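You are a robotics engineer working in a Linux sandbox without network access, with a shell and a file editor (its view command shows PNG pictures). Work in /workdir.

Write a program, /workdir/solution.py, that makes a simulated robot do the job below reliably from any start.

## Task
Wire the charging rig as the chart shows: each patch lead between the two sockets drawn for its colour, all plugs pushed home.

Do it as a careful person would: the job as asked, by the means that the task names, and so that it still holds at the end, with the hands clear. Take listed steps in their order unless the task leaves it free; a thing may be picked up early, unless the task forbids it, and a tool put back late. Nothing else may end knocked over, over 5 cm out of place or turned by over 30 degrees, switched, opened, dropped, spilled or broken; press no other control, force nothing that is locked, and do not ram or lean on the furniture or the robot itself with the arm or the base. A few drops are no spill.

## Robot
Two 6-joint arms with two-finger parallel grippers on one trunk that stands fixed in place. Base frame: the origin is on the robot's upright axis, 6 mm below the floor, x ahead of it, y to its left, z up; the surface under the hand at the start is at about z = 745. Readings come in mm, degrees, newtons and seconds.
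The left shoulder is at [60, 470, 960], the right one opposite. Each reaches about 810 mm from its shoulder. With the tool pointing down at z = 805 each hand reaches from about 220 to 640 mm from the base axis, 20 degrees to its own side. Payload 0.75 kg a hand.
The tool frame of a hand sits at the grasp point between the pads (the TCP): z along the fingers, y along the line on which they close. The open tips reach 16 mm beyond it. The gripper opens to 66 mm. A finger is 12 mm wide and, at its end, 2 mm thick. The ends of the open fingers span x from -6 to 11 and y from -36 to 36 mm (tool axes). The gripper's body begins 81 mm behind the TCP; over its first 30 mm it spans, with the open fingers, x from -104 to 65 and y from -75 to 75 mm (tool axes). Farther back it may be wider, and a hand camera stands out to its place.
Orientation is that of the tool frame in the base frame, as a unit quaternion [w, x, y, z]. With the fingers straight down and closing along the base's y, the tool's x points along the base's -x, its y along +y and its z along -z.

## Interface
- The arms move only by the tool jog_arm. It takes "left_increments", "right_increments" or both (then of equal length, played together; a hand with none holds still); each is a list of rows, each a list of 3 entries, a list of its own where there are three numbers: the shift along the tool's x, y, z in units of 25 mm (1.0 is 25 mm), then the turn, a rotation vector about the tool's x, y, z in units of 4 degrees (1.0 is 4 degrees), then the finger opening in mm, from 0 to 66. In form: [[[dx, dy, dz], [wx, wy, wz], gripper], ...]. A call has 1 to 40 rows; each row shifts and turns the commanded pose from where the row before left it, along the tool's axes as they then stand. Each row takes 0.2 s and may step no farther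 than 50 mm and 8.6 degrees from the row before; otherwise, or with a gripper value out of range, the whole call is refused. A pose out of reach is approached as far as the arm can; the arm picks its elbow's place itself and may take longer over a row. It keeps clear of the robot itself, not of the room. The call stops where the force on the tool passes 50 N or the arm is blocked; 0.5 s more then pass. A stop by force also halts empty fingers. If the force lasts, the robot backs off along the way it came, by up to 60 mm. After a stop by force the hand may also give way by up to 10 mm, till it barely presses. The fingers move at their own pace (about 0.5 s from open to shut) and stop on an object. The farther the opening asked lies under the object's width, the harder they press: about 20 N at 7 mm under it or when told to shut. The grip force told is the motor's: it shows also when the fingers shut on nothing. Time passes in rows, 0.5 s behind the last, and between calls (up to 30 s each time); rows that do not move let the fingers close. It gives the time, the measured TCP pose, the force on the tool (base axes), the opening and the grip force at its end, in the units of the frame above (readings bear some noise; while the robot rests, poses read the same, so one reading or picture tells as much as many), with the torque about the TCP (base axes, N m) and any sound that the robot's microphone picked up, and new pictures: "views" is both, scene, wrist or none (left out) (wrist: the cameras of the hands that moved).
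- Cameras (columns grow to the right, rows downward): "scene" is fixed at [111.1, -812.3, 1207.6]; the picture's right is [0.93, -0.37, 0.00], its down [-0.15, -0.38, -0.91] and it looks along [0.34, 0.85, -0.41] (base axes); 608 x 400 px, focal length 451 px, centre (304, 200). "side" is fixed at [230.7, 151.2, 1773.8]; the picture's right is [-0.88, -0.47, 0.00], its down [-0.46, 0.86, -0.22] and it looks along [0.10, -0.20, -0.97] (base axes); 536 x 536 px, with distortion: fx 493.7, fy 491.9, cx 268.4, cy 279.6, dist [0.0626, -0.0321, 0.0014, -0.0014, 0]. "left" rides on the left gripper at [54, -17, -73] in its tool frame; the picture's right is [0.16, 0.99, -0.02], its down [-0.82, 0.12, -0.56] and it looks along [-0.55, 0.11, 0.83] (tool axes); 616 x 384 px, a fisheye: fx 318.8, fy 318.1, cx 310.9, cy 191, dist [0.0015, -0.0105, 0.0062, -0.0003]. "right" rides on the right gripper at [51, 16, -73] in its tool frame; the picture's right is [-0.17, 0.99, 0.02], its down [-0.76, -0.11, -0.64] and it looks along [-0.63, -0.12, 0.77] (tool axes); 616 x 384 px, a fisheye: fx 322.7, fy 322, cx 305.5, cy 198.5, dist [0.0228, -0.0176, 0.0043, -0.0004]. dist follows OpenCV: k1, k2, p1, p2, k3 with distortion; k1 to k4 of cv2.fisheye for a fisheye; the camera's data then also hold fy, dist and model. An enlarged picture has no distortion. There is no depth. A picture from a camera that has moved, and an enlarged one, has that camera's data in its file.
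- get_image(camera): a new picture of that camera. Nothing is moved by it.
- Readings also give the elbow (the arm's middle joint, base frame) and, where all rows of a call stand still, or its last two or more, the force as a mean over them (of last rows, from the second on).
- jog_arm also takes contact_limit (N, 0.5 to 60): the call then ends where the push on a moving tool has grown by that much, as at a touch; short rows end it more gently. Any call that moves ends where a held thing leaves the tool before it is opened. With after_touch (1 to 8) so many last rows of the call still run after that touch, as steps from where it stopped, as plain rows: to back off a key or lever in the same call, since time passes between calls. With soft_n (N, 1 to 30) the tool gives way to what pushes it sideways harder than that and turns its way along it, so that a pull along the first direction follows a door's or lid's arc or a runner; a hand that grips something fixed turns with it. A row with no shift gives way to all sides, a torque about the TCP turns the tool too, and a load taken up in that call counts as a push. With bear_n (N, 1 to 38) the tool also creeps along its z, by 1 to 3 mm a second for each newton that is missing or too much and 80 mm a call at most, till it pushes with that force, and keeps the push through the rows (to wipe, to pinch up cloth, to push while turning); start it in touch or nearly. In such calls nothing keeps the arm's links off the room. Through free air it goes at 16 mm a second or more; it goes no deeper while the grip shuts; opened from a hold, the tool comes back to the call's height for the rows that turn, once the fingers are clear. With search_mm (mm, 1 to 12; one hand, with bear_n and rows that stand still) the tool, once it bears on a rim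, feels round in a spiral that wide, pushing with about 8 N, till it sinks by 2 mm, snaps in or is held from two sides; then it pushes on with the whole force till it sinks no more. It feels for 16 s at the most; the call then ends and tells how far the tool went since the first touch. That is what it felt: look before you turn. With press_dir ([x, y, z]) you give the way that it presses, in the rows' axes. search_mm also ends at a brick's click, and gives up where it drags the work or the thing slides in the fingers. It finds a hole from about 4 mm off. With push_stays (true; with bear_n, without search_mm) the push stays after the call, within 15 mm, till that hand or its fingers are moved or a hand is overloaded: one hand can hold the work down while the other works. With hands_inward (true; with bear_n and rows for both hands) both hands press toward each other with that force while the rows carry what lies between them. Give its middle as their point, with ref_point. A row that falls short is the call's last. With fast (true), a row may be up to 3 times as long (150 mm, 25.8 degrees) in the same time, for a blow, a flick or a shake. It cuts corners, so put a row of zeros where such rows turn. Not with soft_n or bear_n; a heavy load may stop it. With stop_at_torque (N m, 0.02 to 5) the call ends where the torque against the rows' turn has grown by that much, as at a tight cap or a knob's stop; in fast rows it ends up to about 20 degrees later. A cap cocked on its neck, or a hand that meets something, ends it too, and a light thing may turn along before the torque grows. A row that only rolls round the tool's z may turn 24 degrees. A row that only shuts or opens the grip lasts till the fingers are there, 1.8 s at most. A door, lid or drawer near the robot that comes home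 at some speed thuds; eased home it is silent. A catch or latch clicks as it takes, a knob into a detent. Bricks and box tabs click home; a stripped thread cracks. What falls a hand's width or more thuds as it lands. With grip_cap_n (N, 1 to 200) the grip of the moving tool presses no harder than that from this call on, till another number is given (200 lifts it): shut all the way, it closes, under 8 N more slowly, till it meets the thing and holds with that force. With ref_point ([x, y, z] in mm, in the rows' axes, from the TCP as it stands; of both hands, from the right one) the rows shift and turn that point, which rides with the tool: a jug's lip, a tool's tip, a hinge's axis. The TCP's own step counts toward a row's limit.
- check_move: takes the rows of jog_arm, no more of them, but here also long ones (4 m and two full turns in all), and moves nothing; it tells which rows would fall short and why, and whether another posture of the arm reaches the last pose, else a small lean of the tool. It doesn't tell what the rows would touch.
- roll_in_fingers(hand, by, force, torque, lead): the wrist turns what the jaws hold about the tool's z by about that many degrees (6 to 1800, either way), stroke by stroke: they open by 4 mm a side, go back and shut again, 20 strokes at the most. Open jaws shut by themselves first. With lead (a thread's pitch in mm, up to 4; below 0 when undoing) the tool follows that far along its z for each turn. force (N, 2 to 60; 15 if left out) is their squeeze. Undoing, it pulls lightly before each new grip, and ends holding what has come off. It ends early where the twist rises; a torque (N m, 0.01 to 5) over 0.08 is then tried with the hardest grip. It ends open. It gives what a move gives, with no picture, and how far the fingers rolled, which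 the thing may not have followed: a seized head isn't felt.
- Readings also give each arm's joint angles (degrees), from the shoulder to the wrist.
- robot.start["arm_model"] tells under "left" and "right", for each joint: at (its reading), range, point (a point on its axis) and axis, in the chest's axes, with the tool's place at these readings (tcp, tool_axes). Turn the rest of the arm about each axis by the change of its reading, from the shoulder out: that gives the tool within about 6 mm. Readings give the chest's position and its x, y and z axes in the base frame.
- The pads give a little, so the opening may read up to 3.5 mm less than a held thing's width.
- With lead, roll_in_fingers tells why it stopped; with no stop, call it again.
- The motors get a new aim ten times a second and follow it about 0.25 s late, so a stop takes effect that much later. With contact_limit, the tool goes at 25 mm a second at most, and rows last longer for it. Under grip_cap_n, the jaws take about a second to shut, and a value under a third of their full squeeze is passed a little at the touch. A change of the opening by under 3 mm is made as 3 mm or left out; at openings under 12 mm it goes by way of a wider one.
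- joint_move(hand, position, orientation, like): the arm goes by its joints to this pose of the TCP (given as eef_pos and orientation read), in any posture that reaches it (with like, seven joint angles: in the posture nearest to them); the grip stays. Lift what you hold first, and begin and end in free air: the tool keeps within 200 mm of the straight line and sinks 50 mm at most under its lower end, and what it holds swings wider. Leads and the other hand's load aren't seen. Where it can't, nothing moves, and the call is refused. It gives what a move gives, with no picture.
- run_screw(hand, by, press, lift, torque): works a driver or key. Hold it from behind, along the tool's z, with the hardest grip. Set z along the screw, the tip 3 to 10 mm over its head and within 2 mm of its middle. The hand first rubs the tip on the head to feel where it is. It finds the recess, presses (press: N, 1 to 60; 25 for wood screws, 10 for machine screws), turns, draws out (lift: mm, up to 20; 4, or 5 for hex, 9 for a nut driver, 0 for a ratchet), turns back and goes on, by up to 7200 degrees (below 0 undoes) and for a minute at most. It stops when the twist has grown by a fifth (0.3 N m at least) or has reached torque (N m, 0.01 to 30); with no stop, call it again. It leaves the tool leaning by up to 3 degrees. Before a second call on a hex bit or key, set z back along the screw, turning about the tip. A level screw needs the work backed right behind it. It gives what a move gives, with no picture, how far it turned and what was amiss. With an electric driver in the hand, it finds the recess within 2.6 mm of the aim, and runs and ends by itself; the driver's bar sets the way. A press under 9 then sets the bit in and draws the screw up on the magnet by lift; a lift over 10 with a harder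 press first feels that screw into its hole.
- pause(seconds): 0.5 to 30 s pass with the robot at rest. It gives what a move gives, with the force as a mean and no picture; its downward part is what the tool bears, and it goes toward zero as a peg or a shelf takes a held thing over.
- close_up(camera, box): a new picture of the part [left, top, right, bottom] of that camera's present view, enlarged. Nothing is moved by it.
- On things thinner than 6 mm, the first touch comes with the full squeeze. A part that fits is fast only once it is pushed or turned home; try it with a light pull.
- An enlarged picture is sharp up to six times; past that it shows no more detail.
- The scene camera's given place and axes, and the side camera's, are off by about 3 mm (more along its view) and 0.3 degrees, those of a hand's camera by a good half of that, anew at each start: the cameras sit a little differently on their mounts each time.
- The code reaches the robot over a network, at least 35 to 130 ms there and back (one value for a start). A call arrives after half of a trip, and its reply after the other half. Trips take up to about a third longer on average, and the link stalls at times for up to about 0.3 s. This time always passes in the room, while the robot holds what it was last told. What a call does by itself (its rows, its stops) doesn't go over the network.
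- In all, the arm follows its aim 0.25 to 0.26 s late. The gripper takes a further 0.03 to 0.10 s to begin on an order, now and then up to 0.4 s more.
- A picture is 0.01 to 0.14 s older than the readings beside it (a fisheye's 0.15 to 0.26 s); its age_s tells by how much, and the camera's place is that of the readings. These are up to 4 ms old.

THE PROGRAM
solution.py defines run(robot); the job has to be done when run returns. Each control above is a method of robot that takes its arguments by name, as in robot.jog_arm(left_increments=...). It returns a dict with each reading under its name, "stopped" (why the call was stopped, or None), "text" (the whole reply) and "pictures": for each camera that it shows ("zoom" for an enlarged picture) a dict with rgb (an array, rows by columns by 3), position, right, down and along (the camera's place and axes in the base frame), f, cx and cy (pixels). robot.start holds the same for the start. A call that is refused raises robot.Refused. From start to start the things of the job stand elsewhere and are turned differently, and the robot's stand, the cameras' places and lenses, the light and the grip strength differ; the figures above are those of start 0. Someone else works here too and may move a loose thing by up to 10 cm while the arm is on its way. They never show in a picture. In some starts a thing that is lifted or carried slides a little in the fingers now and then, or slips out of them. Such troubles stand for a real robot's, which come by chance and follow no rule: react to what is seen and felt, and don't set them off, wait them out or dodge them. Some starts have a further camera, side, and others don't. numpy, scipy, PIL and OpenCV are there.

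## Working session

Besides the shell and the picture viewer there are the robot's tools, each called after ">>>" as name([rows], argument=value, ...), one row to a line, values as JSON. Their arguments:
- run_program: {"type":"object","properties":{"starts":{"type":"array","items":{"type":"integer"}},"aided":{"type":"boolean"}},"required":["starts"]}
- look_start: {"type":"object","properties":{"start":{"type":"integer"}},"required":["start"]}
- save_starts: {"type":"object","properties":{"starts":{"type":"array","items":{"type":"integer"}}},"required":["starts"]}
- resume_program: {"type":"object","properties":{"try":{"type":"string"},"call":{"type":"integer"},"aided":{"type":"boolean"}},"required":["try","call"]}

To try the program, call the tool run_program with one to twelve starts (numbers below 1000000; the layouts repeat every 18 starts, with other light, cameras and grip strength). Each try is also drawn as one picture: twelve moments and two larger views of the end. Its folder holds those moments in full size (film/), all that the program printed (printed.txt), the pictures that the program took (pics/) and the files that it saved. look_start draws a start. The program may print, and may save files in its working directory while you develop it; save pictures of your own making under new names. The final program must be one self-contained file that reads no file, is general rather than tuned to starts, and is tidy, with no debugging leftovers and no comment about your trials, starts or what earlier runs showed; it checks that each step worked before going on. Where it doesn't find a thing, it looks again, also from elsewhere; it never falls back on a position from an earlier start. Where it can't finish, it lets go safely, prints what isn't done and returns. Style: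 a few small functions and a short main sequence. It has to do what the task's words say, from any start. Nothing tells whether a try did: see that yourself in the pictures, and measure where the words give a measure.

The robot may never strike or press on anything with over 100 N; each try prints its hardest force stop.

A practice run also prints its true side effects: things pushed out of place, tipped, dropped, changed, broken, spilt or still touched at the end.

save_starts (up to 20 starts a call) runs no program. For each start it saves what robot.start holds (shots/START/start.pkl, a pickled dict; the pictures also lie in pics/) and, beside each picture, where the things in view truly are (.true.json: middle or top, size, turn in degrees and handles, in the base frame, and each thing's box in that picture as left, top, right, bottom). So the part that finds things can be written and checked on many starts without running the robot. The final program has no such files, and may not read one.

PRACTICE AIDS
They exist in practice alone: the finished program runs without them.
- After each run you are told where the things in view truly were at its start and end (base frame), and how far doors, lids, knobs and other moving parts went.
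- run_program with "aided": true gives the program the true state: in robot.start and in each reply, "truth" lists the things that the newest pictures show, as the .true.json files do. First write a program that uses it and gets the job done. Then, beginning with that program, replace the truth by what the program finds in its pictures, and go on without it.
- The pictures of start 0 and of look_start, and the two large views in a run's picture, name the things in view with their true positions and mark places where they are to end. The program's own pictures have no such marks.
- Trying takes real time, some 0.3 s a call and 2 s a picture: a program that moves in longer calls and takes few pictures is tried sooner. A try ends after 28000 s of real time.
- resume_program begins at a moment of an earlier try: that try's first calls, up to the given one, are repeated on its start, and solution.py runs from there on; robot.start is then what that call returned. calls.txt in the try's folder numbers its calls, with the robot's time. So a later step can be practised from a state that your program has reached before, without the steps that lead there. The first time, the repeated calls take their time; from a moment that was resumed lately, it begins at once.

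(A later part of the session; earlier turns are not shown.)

View /workdir/tmp/m.png

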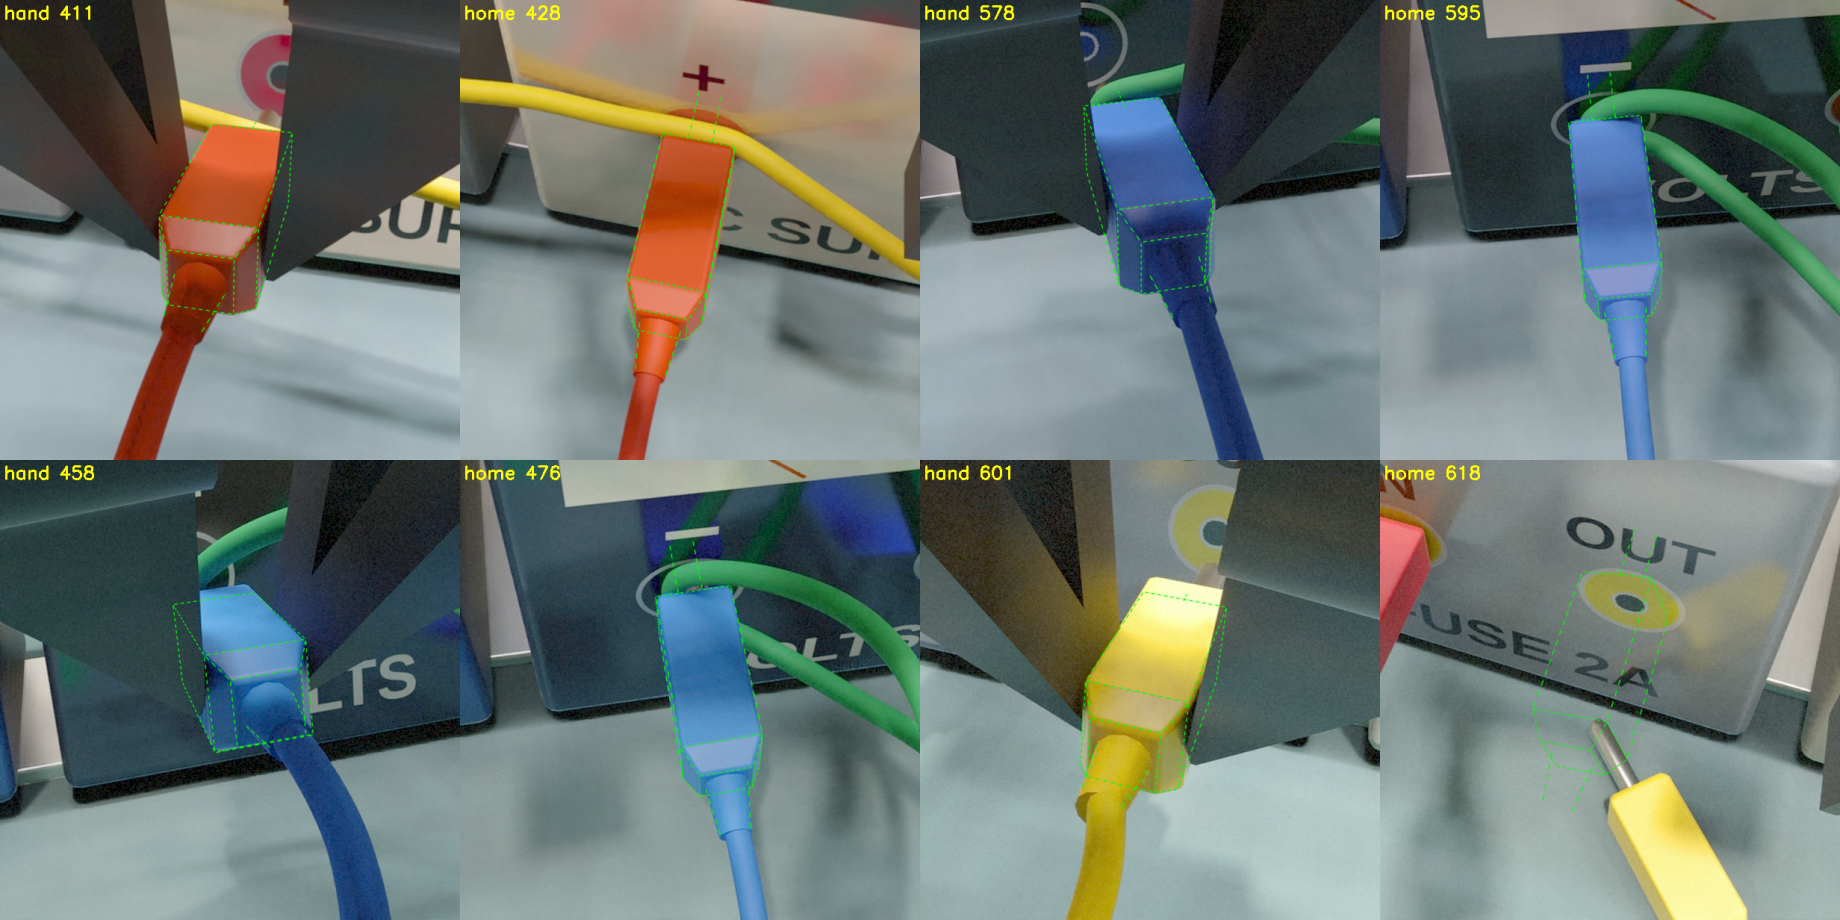

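```bash
cd /workdir && wc -l src/*.py && cat src/a_core.py src/b_calib.py
```

```text
  293 src/a_core.py
   87 src/b_calib.py
  153 src/c_rig.py
   54 src/d_plug.py
   49 src/e_fit.py
  334 src/f_main.py
   82 src/z_dev.py
 1052 total
"""Wire the charging rig as its chart shows, working from the cameras on the two hands.

Lengths are in mm and poses are 4x4 matrices in the base frame. A plug's frame lies in the middle
of its body's front face, x along the pin. A socket's frame is that of a plug that is home in it.
"""
import itertools

import cv2
import numpy as np
from scipy import ndimage, sparse
from scipy.optimize import least_squares, linear_sum_assignment
from scipy.sparse.csgraph import connected_components
from scipy.sparse.linalg import spsolve
from scipy.spatial.transform import Rotation

OPEN = 66
BENCH = 745
INKS = {"red": (0.9, 0.2, 0.2), "yellow": (1.0, 0.85, 0.15), "black": (0.1, 0.1, 0.1),
        "purple": (0.65, 0.25, 0.8), "blue": (0.2, 0.45, 0.9), "green": (0.15, 0.65, 0.3)}
JOINTS = [0, 1, 3, 4, 5, 6]
STIFFNESS = np.array([140, 500, 350, 70, 350, 12]) * 1000


class Trouble(Exception):
    """A step did not work."""


# ---------------------------------------------------------------- geometry

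def frame(place=(0, 0, 0), axes=np.eye(3)):
    pose = np.eye(4)
    pose[:3, :3], pose[:3, 3] = axes, place
    return pose


def turn(order, *degrees):
    angles = degrees if len(degrees) > 1 else degrees[0]
    return frame(axes=Rotation.from_euler(order, angles, degrees=True).as_matrix())


def shift(x=0, y=0, z=0):
    return frame((x, y, z))


def inverse(pose):
    return frame(-pose[:3, 3] @ pose[:3, :3], pose[:3, :3].T)


def apply(pose, points):
    return np.asarray(points) @ pose[:3, :3].T + pose[:3, 3]


def unit(vectors):
    return vectors / np.linalg.norm(vectors, axis=-1, keepdims=True)


def nudged(pose, step):
    """The pose after a shift and a turn about its own origin, both in base axes."""
    return frame(pose[:3, 3] + step[:3], Rotation.from_rotvec(step[3:]).as_matrix() @ pose[:3, :3])


def step_between(start, end):
    spin = Rotation.from_matrix(end[:3, :3] @ start[:3, :3].T).as_rotvec()
    return np.r_[end[:3, 3] - start[:3, 3], spin]


def line(start, end, stride=30, swing=6):
    """Evenly spaced poses from just after start up to end."""
    step = step_between(start, end)
    count = int(max(np.linalg.norm(step[:3]) / stride, np.degrees(np.linalg.norm(step[3:])) / swing)) + 1
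    return [nudged(start, step * (k + 1) / count) for k in range(count)]


def hand_down(tilt, yaw=0, roll=0):
    """The tool pointing down, its fingers tilted forward by so many degrees."""
    return turn("ZXY", yaw, roll, 180 - tilt)


def heading(pose):
    return np.degrees(np.arctan2(pose[1, 0], pose[0, 0]))


def grid(xs, ys, zs):
    return np.stack(np.meshgrid(xs, ys, zs, indexing="ij"), -1).squeeze()


# ---------------------------------------------------------------- arms

class Arm:
    """One arm: its kinematics, the errors of its readings, and moves that allow for both."""

    def __init__(self, robot, name):
        model = robot.start["arm_model"][name]
        chest = np.array(robot.start["chest position"])
        self.robot, self.name, self.side = robot, name, 1 if name == "left" else -1
        self.zero = np.radians(model["at"])[JOINTS]
        self.limits = np.radians(model["range"])[JOINTS]
        self.axes = unit(np.array(model["axis"])[JOINTS])
        self.pivots = np.array(model["point"])[JOINTS] + chest
        self.tool = frame(model["tcp"] + chest, Rotation.from_matrix(np.transpose(model["tool_axes"])).as_matrix())
        self.offsets = np.zeros(6)
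        self.mount = np.zeros(6)
        self.lag = np.zeros((2, 6))
        self.opening = OPEN
        self.joints = self.zero
        self.read(robot.start)
        self.command = self.forward(self.joints)[0]
        self.eye = View(self, robot.start["pictures"][name])

    def forward(self, joints):
        """The tool's pose and Jacobian at these joint angles."""
        pose, axes, pivots = np.eye(4), [], []
        turns = Rotation.from_rotvec(self.axes * (joints - self.zero)[:, None]).as_matrix()
        for axis, pivot, spin in zip(self.axes, self.pivots, turns):
            axes.append(pose[:3, :3] @ axis)
            pivots.append(apply(pose, pivot))
            pose = pose @ frame(pivot - spin @ pivot, spin)
        pose = pose @ self.tool
        return pose, np.hstack([np.cross(axes, pose[:3, 3] - pivots), axes]).T

    def solve(self, goal, joints):
        """Joint angles near the given ones that put the tool at the goal, or None."""
        for _ in range(25):
            pose, jacobian = self.forward(joints)
            error = step_between(pose, goal)
            if np.abs(error).max() < 1e-4:
                return joints
            joints = joints + np.linalg.lstsq(jacobian, error, rcond=None)[0].clip(-0.3, 0.3)
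        return None

    def ease(self, goal):
        """By how many degrees a pose stays clear of the arm's limits, full stretch and straight wrist."""
        joints = self.solve(goal, self.zero)
        if joints is None:
            return -180
        room = np.degrees(np.abs(self.limits - joints[:, None]).min()) * np.all(joints == joints.clip(*self.limits.T))
        _, _, elbow, twist, wrist, _ = np.degrees(np.minimum(joints, joints - self.offsets))
        return min(2 * room - 10, elbow - 32, wrist - 9, (90 - abs(twist)) / 2)

    def read(self, reply):
        w, x, y, z = reply[self.name + "_orientation"]
        pose = frame(reply[self.name + "_eef_pos"], Rotation.from_quat([x, y, z, w]).as_matrix())
        told = np.radians(reply[self.name + "_joint angles"])[JOINTS]
        exact = self.solve(pose, told)
        self.joints = told if exact is None else exact
        self.gap = reply[self.name + "_opening"]
        self.force = np.array(reply[self.name + "_ft_force"])
        self.heard = reply.get("heard") or ""

    @property
    def pose(self):
        """Where the tool truly is."""
        return self.forward(self.joints + self.offsets)[0]

    def commands(self, goals, stride, force=(0, 0, 0)):
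        """Commands that take the tool straight through the goals while it presses with a force.

        Each joint is led by its lag, and by as much as it gives under that force.
        """
        joints, pose, commands = self.joints + self.offsets, self.pose, []
        lead = force @ self.forward(joints)[1][:3] / STIFFNESS - self.offsets
        for goal in goals:
            for pose in line(pose, goal, stride, max(stride / 5, 2)):
                before, joints = joints, self.solve(pose, joints)
                if joints is None:
                    raise Trouble("the %s hand cannot reach there" % self.name)
                self.falling = (joints < before).astype(int)
                for part in np.linspace(before, joints, 2 + int(np.abs(joints - before).max() / 0.2))[1:]:
                    commands.append(self.forward(part + lead + self.lag[self.falling, range(6)])[0])
        return commands

    def learn_lag(self):
        wanted = self.solve(self.command, self.joints)
        if wanted is not None:
            lag = self.lag[self.falling, range(6)]
            self.lag[self.falling, range(6)] = (lag + (wanted - self.joints).clip(-0.04, 0.04)) / 2

    def rows(self, commands):
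        rows = []
        for command in commands:
            for pose in line(self.command, command, 49, 8.4):
                step = step_between(np.eye(4), inverse(self.command) @ pose)
                rows.append([(step[:3] / 25).tolist(), (np.degrees(step[3:]) / 4).tolist(), self.opening])
                self.command = pose
        return rows


def jog(commands, rest=2):
    """Send each arm along its list of commands; True if they got to the end."""
    rows = {arm: arm.rows(path) for arm, path in commands.items()}
    length = max(map(len, rows.values())) + rest
    for arm, own in rows.items():
        own += [[[0, 0, 0], [0, 0, 0], arm.opening]] * (length - len(own))
    for first in range(0, length, 40):
        reply = arm.robot.jog_arm(**{arm.name + "_increments": own[first:first + 40] for arm, own in rows.items()})
        for arm in rows:
            arm.read(reply)
        if reply["stopped"] or "out of reach" in reply["text"]:
            for arm in rows:
                arm.command = arm.forward(arm.joints)[0]
            return False
    return True


def move_together(goals, stride=30):
    """Move through free air along the goals given for each arm."""
    if not jog({arm: arm.commands(own, stride) for arm, own in goals.items()}):
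        raise Trouble("a move was cut short")
    for arm in goals:
        arm.learn_lag()


def move(arm, *goals, stride=30):
    move_together({arm: goals}, stride)


def relax(arm):
    """Stop pressing on whatever the hand touches."""
    jog({arm: line(arm.command, arm.forward(arm.joints + arm.lag.mean(0))[0], 10)})


def set_fingers(arm, opening):
    arm.opening = opening
    jog({arm: []}, rest=4)


# ---------------------------------------------------------------- pictures

class View:
    """A picture from a hand's camera, placed by the arm's present calibration."""

    def __init__(self, arm, picture):
        axes = np.transpose([picture["right"], picture["down"], picture["along"]])
        told = frame(picture["position"], Rotation.from_matrix(axes).as_matrix())
        self.arm, self.joints, self.gap, self.rgb = arm, arm.joints, arm.gap, picture["rgb"]
        self.told_in_tool = inverse(arm.forward(arm.joints)[0]) @ told
        self.focal = np.array([picture["f"], picture.get("fy", picture["f"])])
        self.centre = np.array([picture["cx"], picture["cy"]]) - 0.5
        self.lens = np.r_[picture["dist"][::-1], 1] if picture.get("model") == "fisheye" else None
        self.place()

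    def place(self):
        self.tool, jacobian = self.arm.forward(self.joints + self.arm.offsets)
        self.in_tool = nudged(self.told_in_tool, self.arm.mount)
        self.pose = self.tool @ self.in_tool
        jacobian[:3] += np.cross(jacobian[3:].T, self.pose[:3, 3] - self.tool[:3, 3]).T
        self.sensitivity = np.hstack([jacobian, np.kron(np.eye(2), self.tool[:3, :3])])

    def project(self, points):
        local = apply(inverse(self.pose), points)
        if self.lens is None:
            return self.centre + self.focal * local[..., :2] / np.maximum(local[..., 2:], 1e-3)
        radius = np.linalg.norm(local[..., :2], axis=-1, keepdims=True) + 1e-9
        angle = np.minimum(np.arctan2(radius, local[..., 2:]), 1.4)
        return self.centre + self.focal * local[..., :2] / radius * angle * np.polyval(self.lens, angle ** 2)

    def sample(self, points, *images):
        """The images' values where a grid of points shows in the picture."""
        pixels = self.project(points).clip(-9, 9999).astype(np.float32)
        return [cv2.remap(image, pixels, None, cv2.INTER_LINEAR) for image in images]

    def clear(self, margin=1.5, fingers=(-1, 1)):
        """A mask of the pixels that the hand's own fingers leave free."""
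        mask = np.ones(self.rgb.shape[:2], np.uint8)
        for side, (a, b) in itertools.product(fingers, zip(FINGER, FINGER[1:])):
            corners = np.vstack([grid([x0 - margin, x1 + margin], side * (self.gap / 2 + np.r_[y0 - margin, y1 + margin]),
                                      [z + margin]).reshape(-1, 3) for z, x0, x1, y0, y1 in (a, b)])
            points = np.linspace(corners[:, None], corners[None], 5).reshape(-1, 3)
            cv2.fillConvexPoly(mask, cv2.convexHull(self.project(apply(self.tool, points)).clip(-9999, 9999).astype(np.int32)), 0)
        if self.lens is not None:
            rows, columns = np.indices(mask.shape)
            mask[np.hypot(columns - self.centre[0], rows - self.centre[1]) > self.focal[0]] = 0
        return mask


# Sections through a finger: z, then its span in x and, from the pad outward, in y.
FINGER = [(16, -1, 11, 0, 3), (3, -6, 14, 0, 8), (-17, -13, 18, 2, 18), (-37, -21, 22, 4, 27), (-50, -27, 31, 5, 30), (-80, -22, 22, 5, 30)]


def look(arm):
    reply = arm.robot.get_image(camera=arm.name)
    return View(arm, reply["pictures"][arm.name])


def close_up(arm, point, radius=35):
    """An enlarged picture of what lies round a point."""
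    point = apply(arm.eye.tool @ inverse(arm.pose), point)
    half = radius * arm.eye.focal[0] / np.linalg.norm(point - arm.eye.pose[:3, 3])
    pixel, size = arm.eye.project(point), np.array(arm.eye.rgb.shape[1::-1])
    if (pixel < 10).any() or (pixel > size - 10).any():
        raise Trouble("the plug is out of the camera's view")
    box = np.r_[np.maximum(pixel - half, 0), np.minimum(pixel + half, size)].astype(int)
    return View(arm, arm.robot.close_up(camera=arm.name, box=box.tolist())["pictures"]["zoom"])


# ---------------------------------------------------------------- self-calibration

def features(view):
    """Rays (camera axes) and descriptors of keypoints, found as an upright camera would see them."""
    ahead = grid([450], 750 - np.arange(1500), 330 - np.arange(1100)).swapaxes(0, 1)
    grey = np.sqrt(view.rgb.mean(2) * 255).astype(np.uint8)
    image, mask = view.sample(ahead + view.pose[:3, 3], grey, view.clear())
    keys, notes = cv2.SIFT_create(contrastThreshold=0.02).detectAndCompute(image, cv2.erode(mask, np.ones((15, 15))))
    small = [k for k, key in enumerate(keys) if key.size < 16]
    if len(small) < 15:
        return np.zeros((0, 3)), None
    rays = np.array([(450, 750.25 - keys[k].pt[0], 330.25 - keys[k].pt[1]) for k in small])
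    return unit(rays) @ view.pose[:3, :3], notes[small]


def matches(first, second):
    """Pairs of indices of the keypoints that two views have in common."""
    (rays_a, notes_a), (rays_b, notes_b) = first, second
    if notes_a is None or notes_b is None:
        return np.zeros((0, 2), int)
    pairs = np.array([(best.queryIdx, best.trainIdx) for best, other in cv2.BFMatcher().knnMatch(notes_a, notes_b, 2)
                      if best.distance < 0.65 * other.distance], int).reshape(-1, 2)
    if len(pairs) < 15:
        return pairs[:0]
    a, b = rays_a[pairs[:, 0]], rays_b[pairs[:, 1]]
    _, fits = cv2.findEssentialMat(a[:, :2] / a[:, 2:], b[:, :2] / b[:, 2:], np.eye(3), cv2.RANSAC, 0.999, 0.003)
    return pairs[fits.ravel() > 0] if fits is not None and fits.sum() >= 12 else pairs[:0]


def tracks(views):
    """For each sighting of a point that several views show: the view, the point's number and the ray."""
    found = [features(view) for view in views]
    owner = np.concatenate([[k] * len(rays) for k, (rays, _) in enumerate(found)]).astype(int)
    first = np.searchsorted(owner, range(len(views)))
    links = np.vstack([matches(found[i], found[j]) + first[[i, j]]
                       for i, j in itertools.combinations(range(len(views)), 2)
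                       if np.linalg.norm(views[i].pose[:3, 3] - views[j].pose[:3, 3]) < 260])
    _, point = connected_components(sparse.coo_matrix((np.ones(len(links)), links.T), (len(owner),) * 2))
    rays = np.vstack([rays for rays, _ in found])
    seen_by = np.bincount(np.unique(np.c_[point, owner], axis=0)[:, 0])
    keep = ((seen_by >= 3) & (seen_by == np.bincount(point)))[point]
    if keep.sum() < 200:
        raise Trouble("the cameras show too little to measure by")
    return owner[keep], np.unique(point[keep], return_inverse=True)[1], rays[keep]


def block_rows(blocks, columns, width):
    """A sparse matrix with one block in each row of blocks."""
    count, rows, size = blocks.shape
    return sparse.bsr_matrix((blocks, columns, np.arange(count + 1)), (count * rows, width * size)).tocsr()


def calibrate(arms, views):
    """Fit each arm's joint offsets and camera mount to the pictures; gives the points seen in them."""
    owner, point, rays = tracks(views)
    count, degree = point.max() + 1, np.radians(1)
    spread = np.r_[np.tile([2.5 * degree] * 6 + [2] * 3 + [0.25 * degree] * 3, len(arms)),
                   np.tile([0.3] * 3 + [0.1 * degree] * 3, len(views))]
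    prior = np.r_[spread ** -2, np.zeros(3 * count)]
    which_arm = [arms.index(view.arm) for view in views]
    play_of, points = np.zeros((len(views), 6)), None
    for tolerance in np.maximum(0.06 * 0.75 ** np.arange(24), 0.0015):
        poses = np.array([nudged(view.pose, own) for view, own in zip(views, play_of)])[owner]
        seen = np.einsum("nij,nj->ni", poses[:, :3, :3], rays)
        if points is None:
            ends = poses[:, :3, 3] + 300 * seen
            points = np.transpose([np.bincount(point, end) for end in ends.T]) / np.bincount(point)[:, None]
        towards = points[point] - poses[:, :3, 3]
        distance, bearing = np.linalg.norm(towards, axis=1), unit(towards)
        miss = np.linalg.norm(bearing - seen, axis=1)
        weight = (1.4 / np.hypot(tolerance, miss))[:, None, None]
        by_point = weight * (np.eye(3) - bearing[:, :, None] * bearing[:, None]) / distance[:, None, None]
        by_view = block_rows(np.concatenate([-by_point, weight * np.cross(np.eye(3), seen[:, None])], 2), owner, len(views))
        by_arm = by_view @ block_rows(np.array([view.sensitivity for view in views]), which_arm, len(arms))
        jacobian = sparse.hstack([by_arm, by_view, block_rows(by_point, point, count)])
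        state = np.r_[np.ravel([(arm.offsets, arm.mount) for arm in arms]), play_of.ravel(), points.ravel()]
        state -= spsolve((jacobian.T @ jacobian + sparse.diags(prior + 1e-4)).tocsc(),
                         jacobian.T @ (weight[:, 0] * (bearing - seen)).ravel() + prior * state)
        for arm, own in zip(arms, state[:12 * len(arms)].reshape(-1, 2, 6)):
            arm.offsets, arm.mount = own
        play_of, points = state[12 * len(arms):len(spread)].reshape(-1, 6), state[len(spread):].reshape(-1, 3)
        for view in views:
            view.place()
    globals()["PLAY"] = play_of; DBG("calib", len(owner), count, np.median(miss) * 320, (miss < .003).mean(), play_of[:, :3].std(0), np.degrees(play_of[:, 3:].std(0)), np.bincount(owner[miss < .003], minlength=len(views)))
    return points[np.bincount(point, miss > 0.003) == 0]
```

```bash
cd /workdir && cat src/c_rig.py src/d_plug.py
```

```text
# ---------------------------------------------------------------- the rig

def sweep(arms):
    """Pictures of the bench from well above it, with both hands in many postures."""
    views = []
    for y in (400, 270, 140, 10):
        for x, z, tilt, yaw in ((330, 950, -10, 0), (400, 890, 12, 20), (370, 920, 30, -20)):
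            move_together({arm: [shift(x, y - 205 + 205 * arm.side, z) @ hand_down(tilt, yaw)] for arm in arms})
            views += [look(arm) for arm in arms]
    return views


def park(arm):
    """Draw the hand up and back toward its shoulder, then out of the other hand's way."""
    inward = 60 * unit(arm.pivots[0, :2] - arm.pose[:2, 3])
    rise = [shift(*inward, BENCH + 150 - arm.pose[2, 3]) @ arm.pose] if arm.pose[2, 3] < BENCH + 140 else []
    move(arm, *rise, shift(330, 440 * arm.side, BENCH + 230) @ hand_down(10))


def near_views(arm, sockets):
    """Pictures of the sockets that the arm reaches, in the postures that it will work in."""
    views = []
    for k, socket in enumerate(sockets[::arm.side]):
        for back, up, tilt, yaw in ((70, 35, 20, 0), (110, 70, 5, -25))[k % 2], ((90, 50, 35, -25), (80, 60, 25, 20))[k % 2]:
            goals = [socket @ shift(-back, 0, up) @ hand_down(tilt, yaw * arm.side, -roll * arm.side) for roll in (0, 15, 25)]
            goals = [goal for goal in goals if arm.ease(goal) > 8]
            if goals:
                move(arm, goals[0])
                views.append(look(arm))
    park(arm)
    return views


def find_panel(points):
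    """The upright plane that the instruments' fronts share, as a frame with x into them and z = 0 at its origin."""
    flat = points[(points[:, 2] > BENCH) & (points[:, 2] < BENCH + 120) & (points[:, 0] < 750), :2]
    on = np.zeros(len(flat), bool)
    for yaw in np.radians(np.arange(-35, 35, 0.25)):
        depth = flat @ (np.cos(yaw), np.sin(yaw))
        near = np.abs(depth[:, None] - depth) < 2
        on = max(on, *near, key=np.count_nonzero)
    if on.sum() < 25:
        raise Trouble("the rig's front is not in sight")
    slope, x = least_squares(lambda fit: np.polyval(fit, flat[on, 1]) - flat[on, 0],
                             np.polyfit(flat[on, 1], flat[on, 0], 1), loss="cauchy", f_scale=0.4).x
    DBG("panel", on.sum(), len(flat), x, -np.degrees(np.arctan(slope)))
    return shift(x) @ turn("z", -np.degrees(np.arctan(slope)))


def mosaic(views, points, normal, balanced=False):
    """One picture of a flat grid of points, blended from the views that see it best.

    If balanced, each view's colours count relative to the commonest one in it.
    """
    total, weights = 0, 1e-30
    for view in views:
        colour, clear = view.sample(points, np.sqrt(view.rgb / np.float32(255)), ndimage.distance_transform_edt(np.pad(view.clear(), 1))[1:-1, 1:-1])
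        if balanced and clear.any():
            colour /= np.median(colour[clear > 0], 0)
        towards = points - view.pose[:3, 3]
        weight = (clear.clip(0, 30) * (np.abs(towards @ normal) / (towards ** 2).sum(-1)) ** 4)[..., None]
        total, weights = total + colour * weight, weights + weight
    return (total / weights).astype(np.float32)


def roundness(image, radius):
    """For each pixel, the share of the contrast near it that depends on the distance from it alone."""
    rings = np.hypot(*np.ogrid[-radius:radius + 1, -radius:radius + 1]).round()
    disc = (rings <= radius) / np.count_nonzero(rings <= radius)
    mean = cv2.filter2D(image, -1, disc)
    whole = cv2.filter2D(image ** 2, -1, disc) - mean ** 2
    radial = sum((cv2.filter2D(image, -1, (rings == r) / (rings == r).sum()) - mean) ** 2 * disc[rings == r].sum()
                 for r in range(radius + 1))
    return radial.sum(2) / (whole.sum(2) + 1e-3)


def row_of_twelve(score):
    """Rows and columns of the twelve best peaks that stand in one line, from left to right."""
    peaks = np.argwhere((score == ndimage.maximum_filter(score, 40)) & (score > 0.3))
    peaks = peaks[np.argsort(-score[tuple(peaks.T)])]
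    rows = [peaks[np.abs(peaks[:, 0] - row) <= 8] for row in peaks[:, 0]]
    best = max(rows, key=lambda row: score[tuple(row[:12].T)].sum(), default=[])
    DBG("rings", score[tuple(np.transpose(best))][[0, 10, 11, min(12, len(best) - 1)]] if len(best) else None)
    if len(best) < 12:
        raise Trouble("not all twelve sockets are in sight")
    return best[np.argsort(best[:12, 1])]


def find_sockets(views, points):
    panel = find_panel(points)
    face = apply(panel, grid([0], np.arange(600, -600, -0.5), BENCH + np.arange(80, 0, -0.5)).swapaxes(0, 1))
    rings = row_of_twelve(roundness(mosaic(views, face, panel[:3, 0]), 22))
    return [frame(face[row, column], panel[:3, :3]) for row, column in rings]


def chart_frame(points, sockets):
    """The card that leans behind the rig, as a frame in its middle with x into it."""
    middle = (sockets[0] + sockets[-1]) / 2
    local = apply(inverse(middle), points)
    local = local[(local[:, 0] > 100) & (np.abs(local[:, 1]) < 330) & (local[:, 2] > 40)]
    if len(local) < 8:
        raise Trouble("the chart is not in sight")

    def card(fit):
        return frame(np.median(local, 0)) @ turn("ZY", *fit[1:]) @ shift(fit[0])

    fit = least_squares(lambda fit: apply(inverse(card(fit)), local)[:, 0], [1, 1, 25], loss="cauchy", f_scale=2)
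    return middle @ card(fit.x)


def read_chart(views, card):
    """The colour of the lead that the chart draws to each socket."""
    image = mosaic(views, apply(card, grid([0], np.arange(400, -400, -0.5), np.arange(150, -150, -0.5)).swapaxes(0, 1)),
                   card[:3, 0])
    ring = -np.exp(-(np.hypot(*np.ogrid[-20:21, -20:21]) - 10) ** 2 / 14).astype(np.float32)
    inks = []
    for row, column in row_of_twelve(cv2.matchTemplate(image.mean(2)[:-40], ring, cv2.TM_CCOEFF_NORMED)) + 20:
        across = image[row + 32:row + 52, column - 22:column + 23].mean(0) ** 2
        shade = 1 - across / np.percentile(across, 75, axis=0)
        inks.append(shade[12 + shade[12:-12].sum(1).argmax()])
    likeness = unit(np.array(inks)) @ unit(1 - np.repeat(list(INKS.values()), 2, axis=0)).T
    sockets, ends = linear_sum_assignment(-likeness)
    DBG("chart", ends // 2, likeness[sockets, ends]); globals()["INK"] = np.array(inks)
    if likeness[sockets, ends].min() < 0.93:
        raise Trouble("the chart's colours are unclear")
    return [list(INKS)[end // 2] for end in ends]


class Rig:
    """The sockets, the colours that belong in them, and the mat before them at the height of a lying plug."""

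    def __init__(self, sockets, colours):
        self.sockets, self.colours = sockets, colours
        self.filled = {}
        self.size = np.linalg.norm(sockets[6] - sockets[9]) / 132
        self.mat = (sockets[0] + sockets[-1]) / 2 @ shift(z=-38.5 * self.size)
        self.area = apply(self.mat, grid(range(-265, -5), range(-480, 480), [0]))

    def vacant(self, colour):
        return [k for k, own in enumerate(self.colours) if own == colour and k not in self.filled]


def survey(arms):
    views = sweep(arms)
    sockets = find_sockets(views, calibrate(arms, views))
    park(arms[1])
    for arm in arms:
        views += near_views(arm, sockets)
    points = calibrate(arms, views)
    sockets = find_sockets(views, points)
    return Rig(sockets, read_chart(views, chart_frame(points, sockets)))


# ---------------------------------------------------------------- seeing plugs

# Each lead's colour against the mat: the logarithms of red and of blue over green.
TINTS = {"red": (1.15, -0.17), "yellow": (0.2, -0.8), "purple": (0.6, 0.7), "blue": (-0.45, 0.5), "green": (-0.65, -0.4)}


def lead_maps(views, area):
    """For each colour, how much each point of a level grid looks like that lead, from 0 to 1."""
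    picture = mosaic(views, area, (0, 0, 1), balanced=True)
    ratio = np.log(0.94 * picture ** 2 + 0.06)
    tint = ratio[..., ::2] - ratio[..., 1:2] - np.float32([0.1, 0])
    tints = np.float32(list(TINTS.values()))
    nearest = (tint @ unit(tints).T).argmax(-1)
    maps = {colour: ((tint @ own / (own @ own) - 0.35) / 0.3).clip(0, 1) * (nearest == k)
            for k, (colour, own) in enumerate(zip(TINTS, tints))}
    dark = ((tint[..., 0] - ratio.max(-1) - 0.1) / 0.3).clip(0, 1) * picture.any(-1)
    maps["black"] = dark * (3 - 6 * np.linalg.norm(tint, axis=-1)).clip(0, 1)
    return maps


def spot_plugs(image, area):
    """Scores and poses of the plugs in a lead's map, the clearest first: thick parts with a cord behind them."""
    thick = cv2.morphologyEx(image, cv2.MORPH_OPEN, cv2.getStructuringElement(cv2.MORPH_ELLIPSE, (9, 9)))
    middles = np.argwhere(cv2.erode(thick, np.ones((5, 5))) > 0.4)
    yaws = np.arange(0, 360, 5)

    def mean(values, xs, ys):
        part = (grid(xs, ys, [0]).reshape(-1, 3) @ (1, 1j, 0) + 14) * np.exp(1j * np.radians(yaws))[:, None]
        rows, columns = (middles[:, k, None, None] + 60 + way.round().astype(int) for k, way in enumerate((part.real, part.imag)))
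        return np.pad(values, 60)[rows, columns].mean(-1)

    middles = middles[::len(middles) // 1500 + 1]
    scores = (mean(thick, range(-28, 0, 3), (-4.5, 0, 4.5))
              - 1.2 * mean(thick, range(-35, 8, 6), (-11, 11)) - 0.3 * mean(thick, (-42, 7), (-5, 0, 5))
              + (mean(image, range(-50, -34, 3), (-1, 1)) - mean(image, range(7, 23, 3), (-1, 1))) / 4)
    found = []
    while scores.size and scores.max() > 0.5:
        k, yaw = np.unravel_index(scores.argmax(), scores.shape)
        axes = np.transpose([area[1, 0] - area[0, 0], area[0, 1] - area[0, 0], (0, 0, 1)])
        found.append((scores.max(), frame(area[tuple(middles[k])], axes) @ turn("z", yaws[yaw]) @ shift(14)))
        apart = (middles - middles[k]) @ (1, 1j) / np.exp(1j * np.radians(yaws[yaw]))
        scores[(np.abs(apart.real) < 32) & (np.abs(apart.imag) < 10)] = 0
    return found


def scan(arms, rig, count):
    """Maps of the leads on the whole mat, seen from other places each time."""
    views, aside = [], (0, 45, -45)[count % 3]
    for x, y, tilt in ((-225, 105, 5), (-185, -105, 5))[::1]:
        move_together({arm: [rig.mat @ shift(x, y + aside + 205 * arm.side, 200) @ hand_down(tilt)] for arm in arms})
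        views += [look(arm) for arm in arms]
    return lead_maps(views, rig.area)
```

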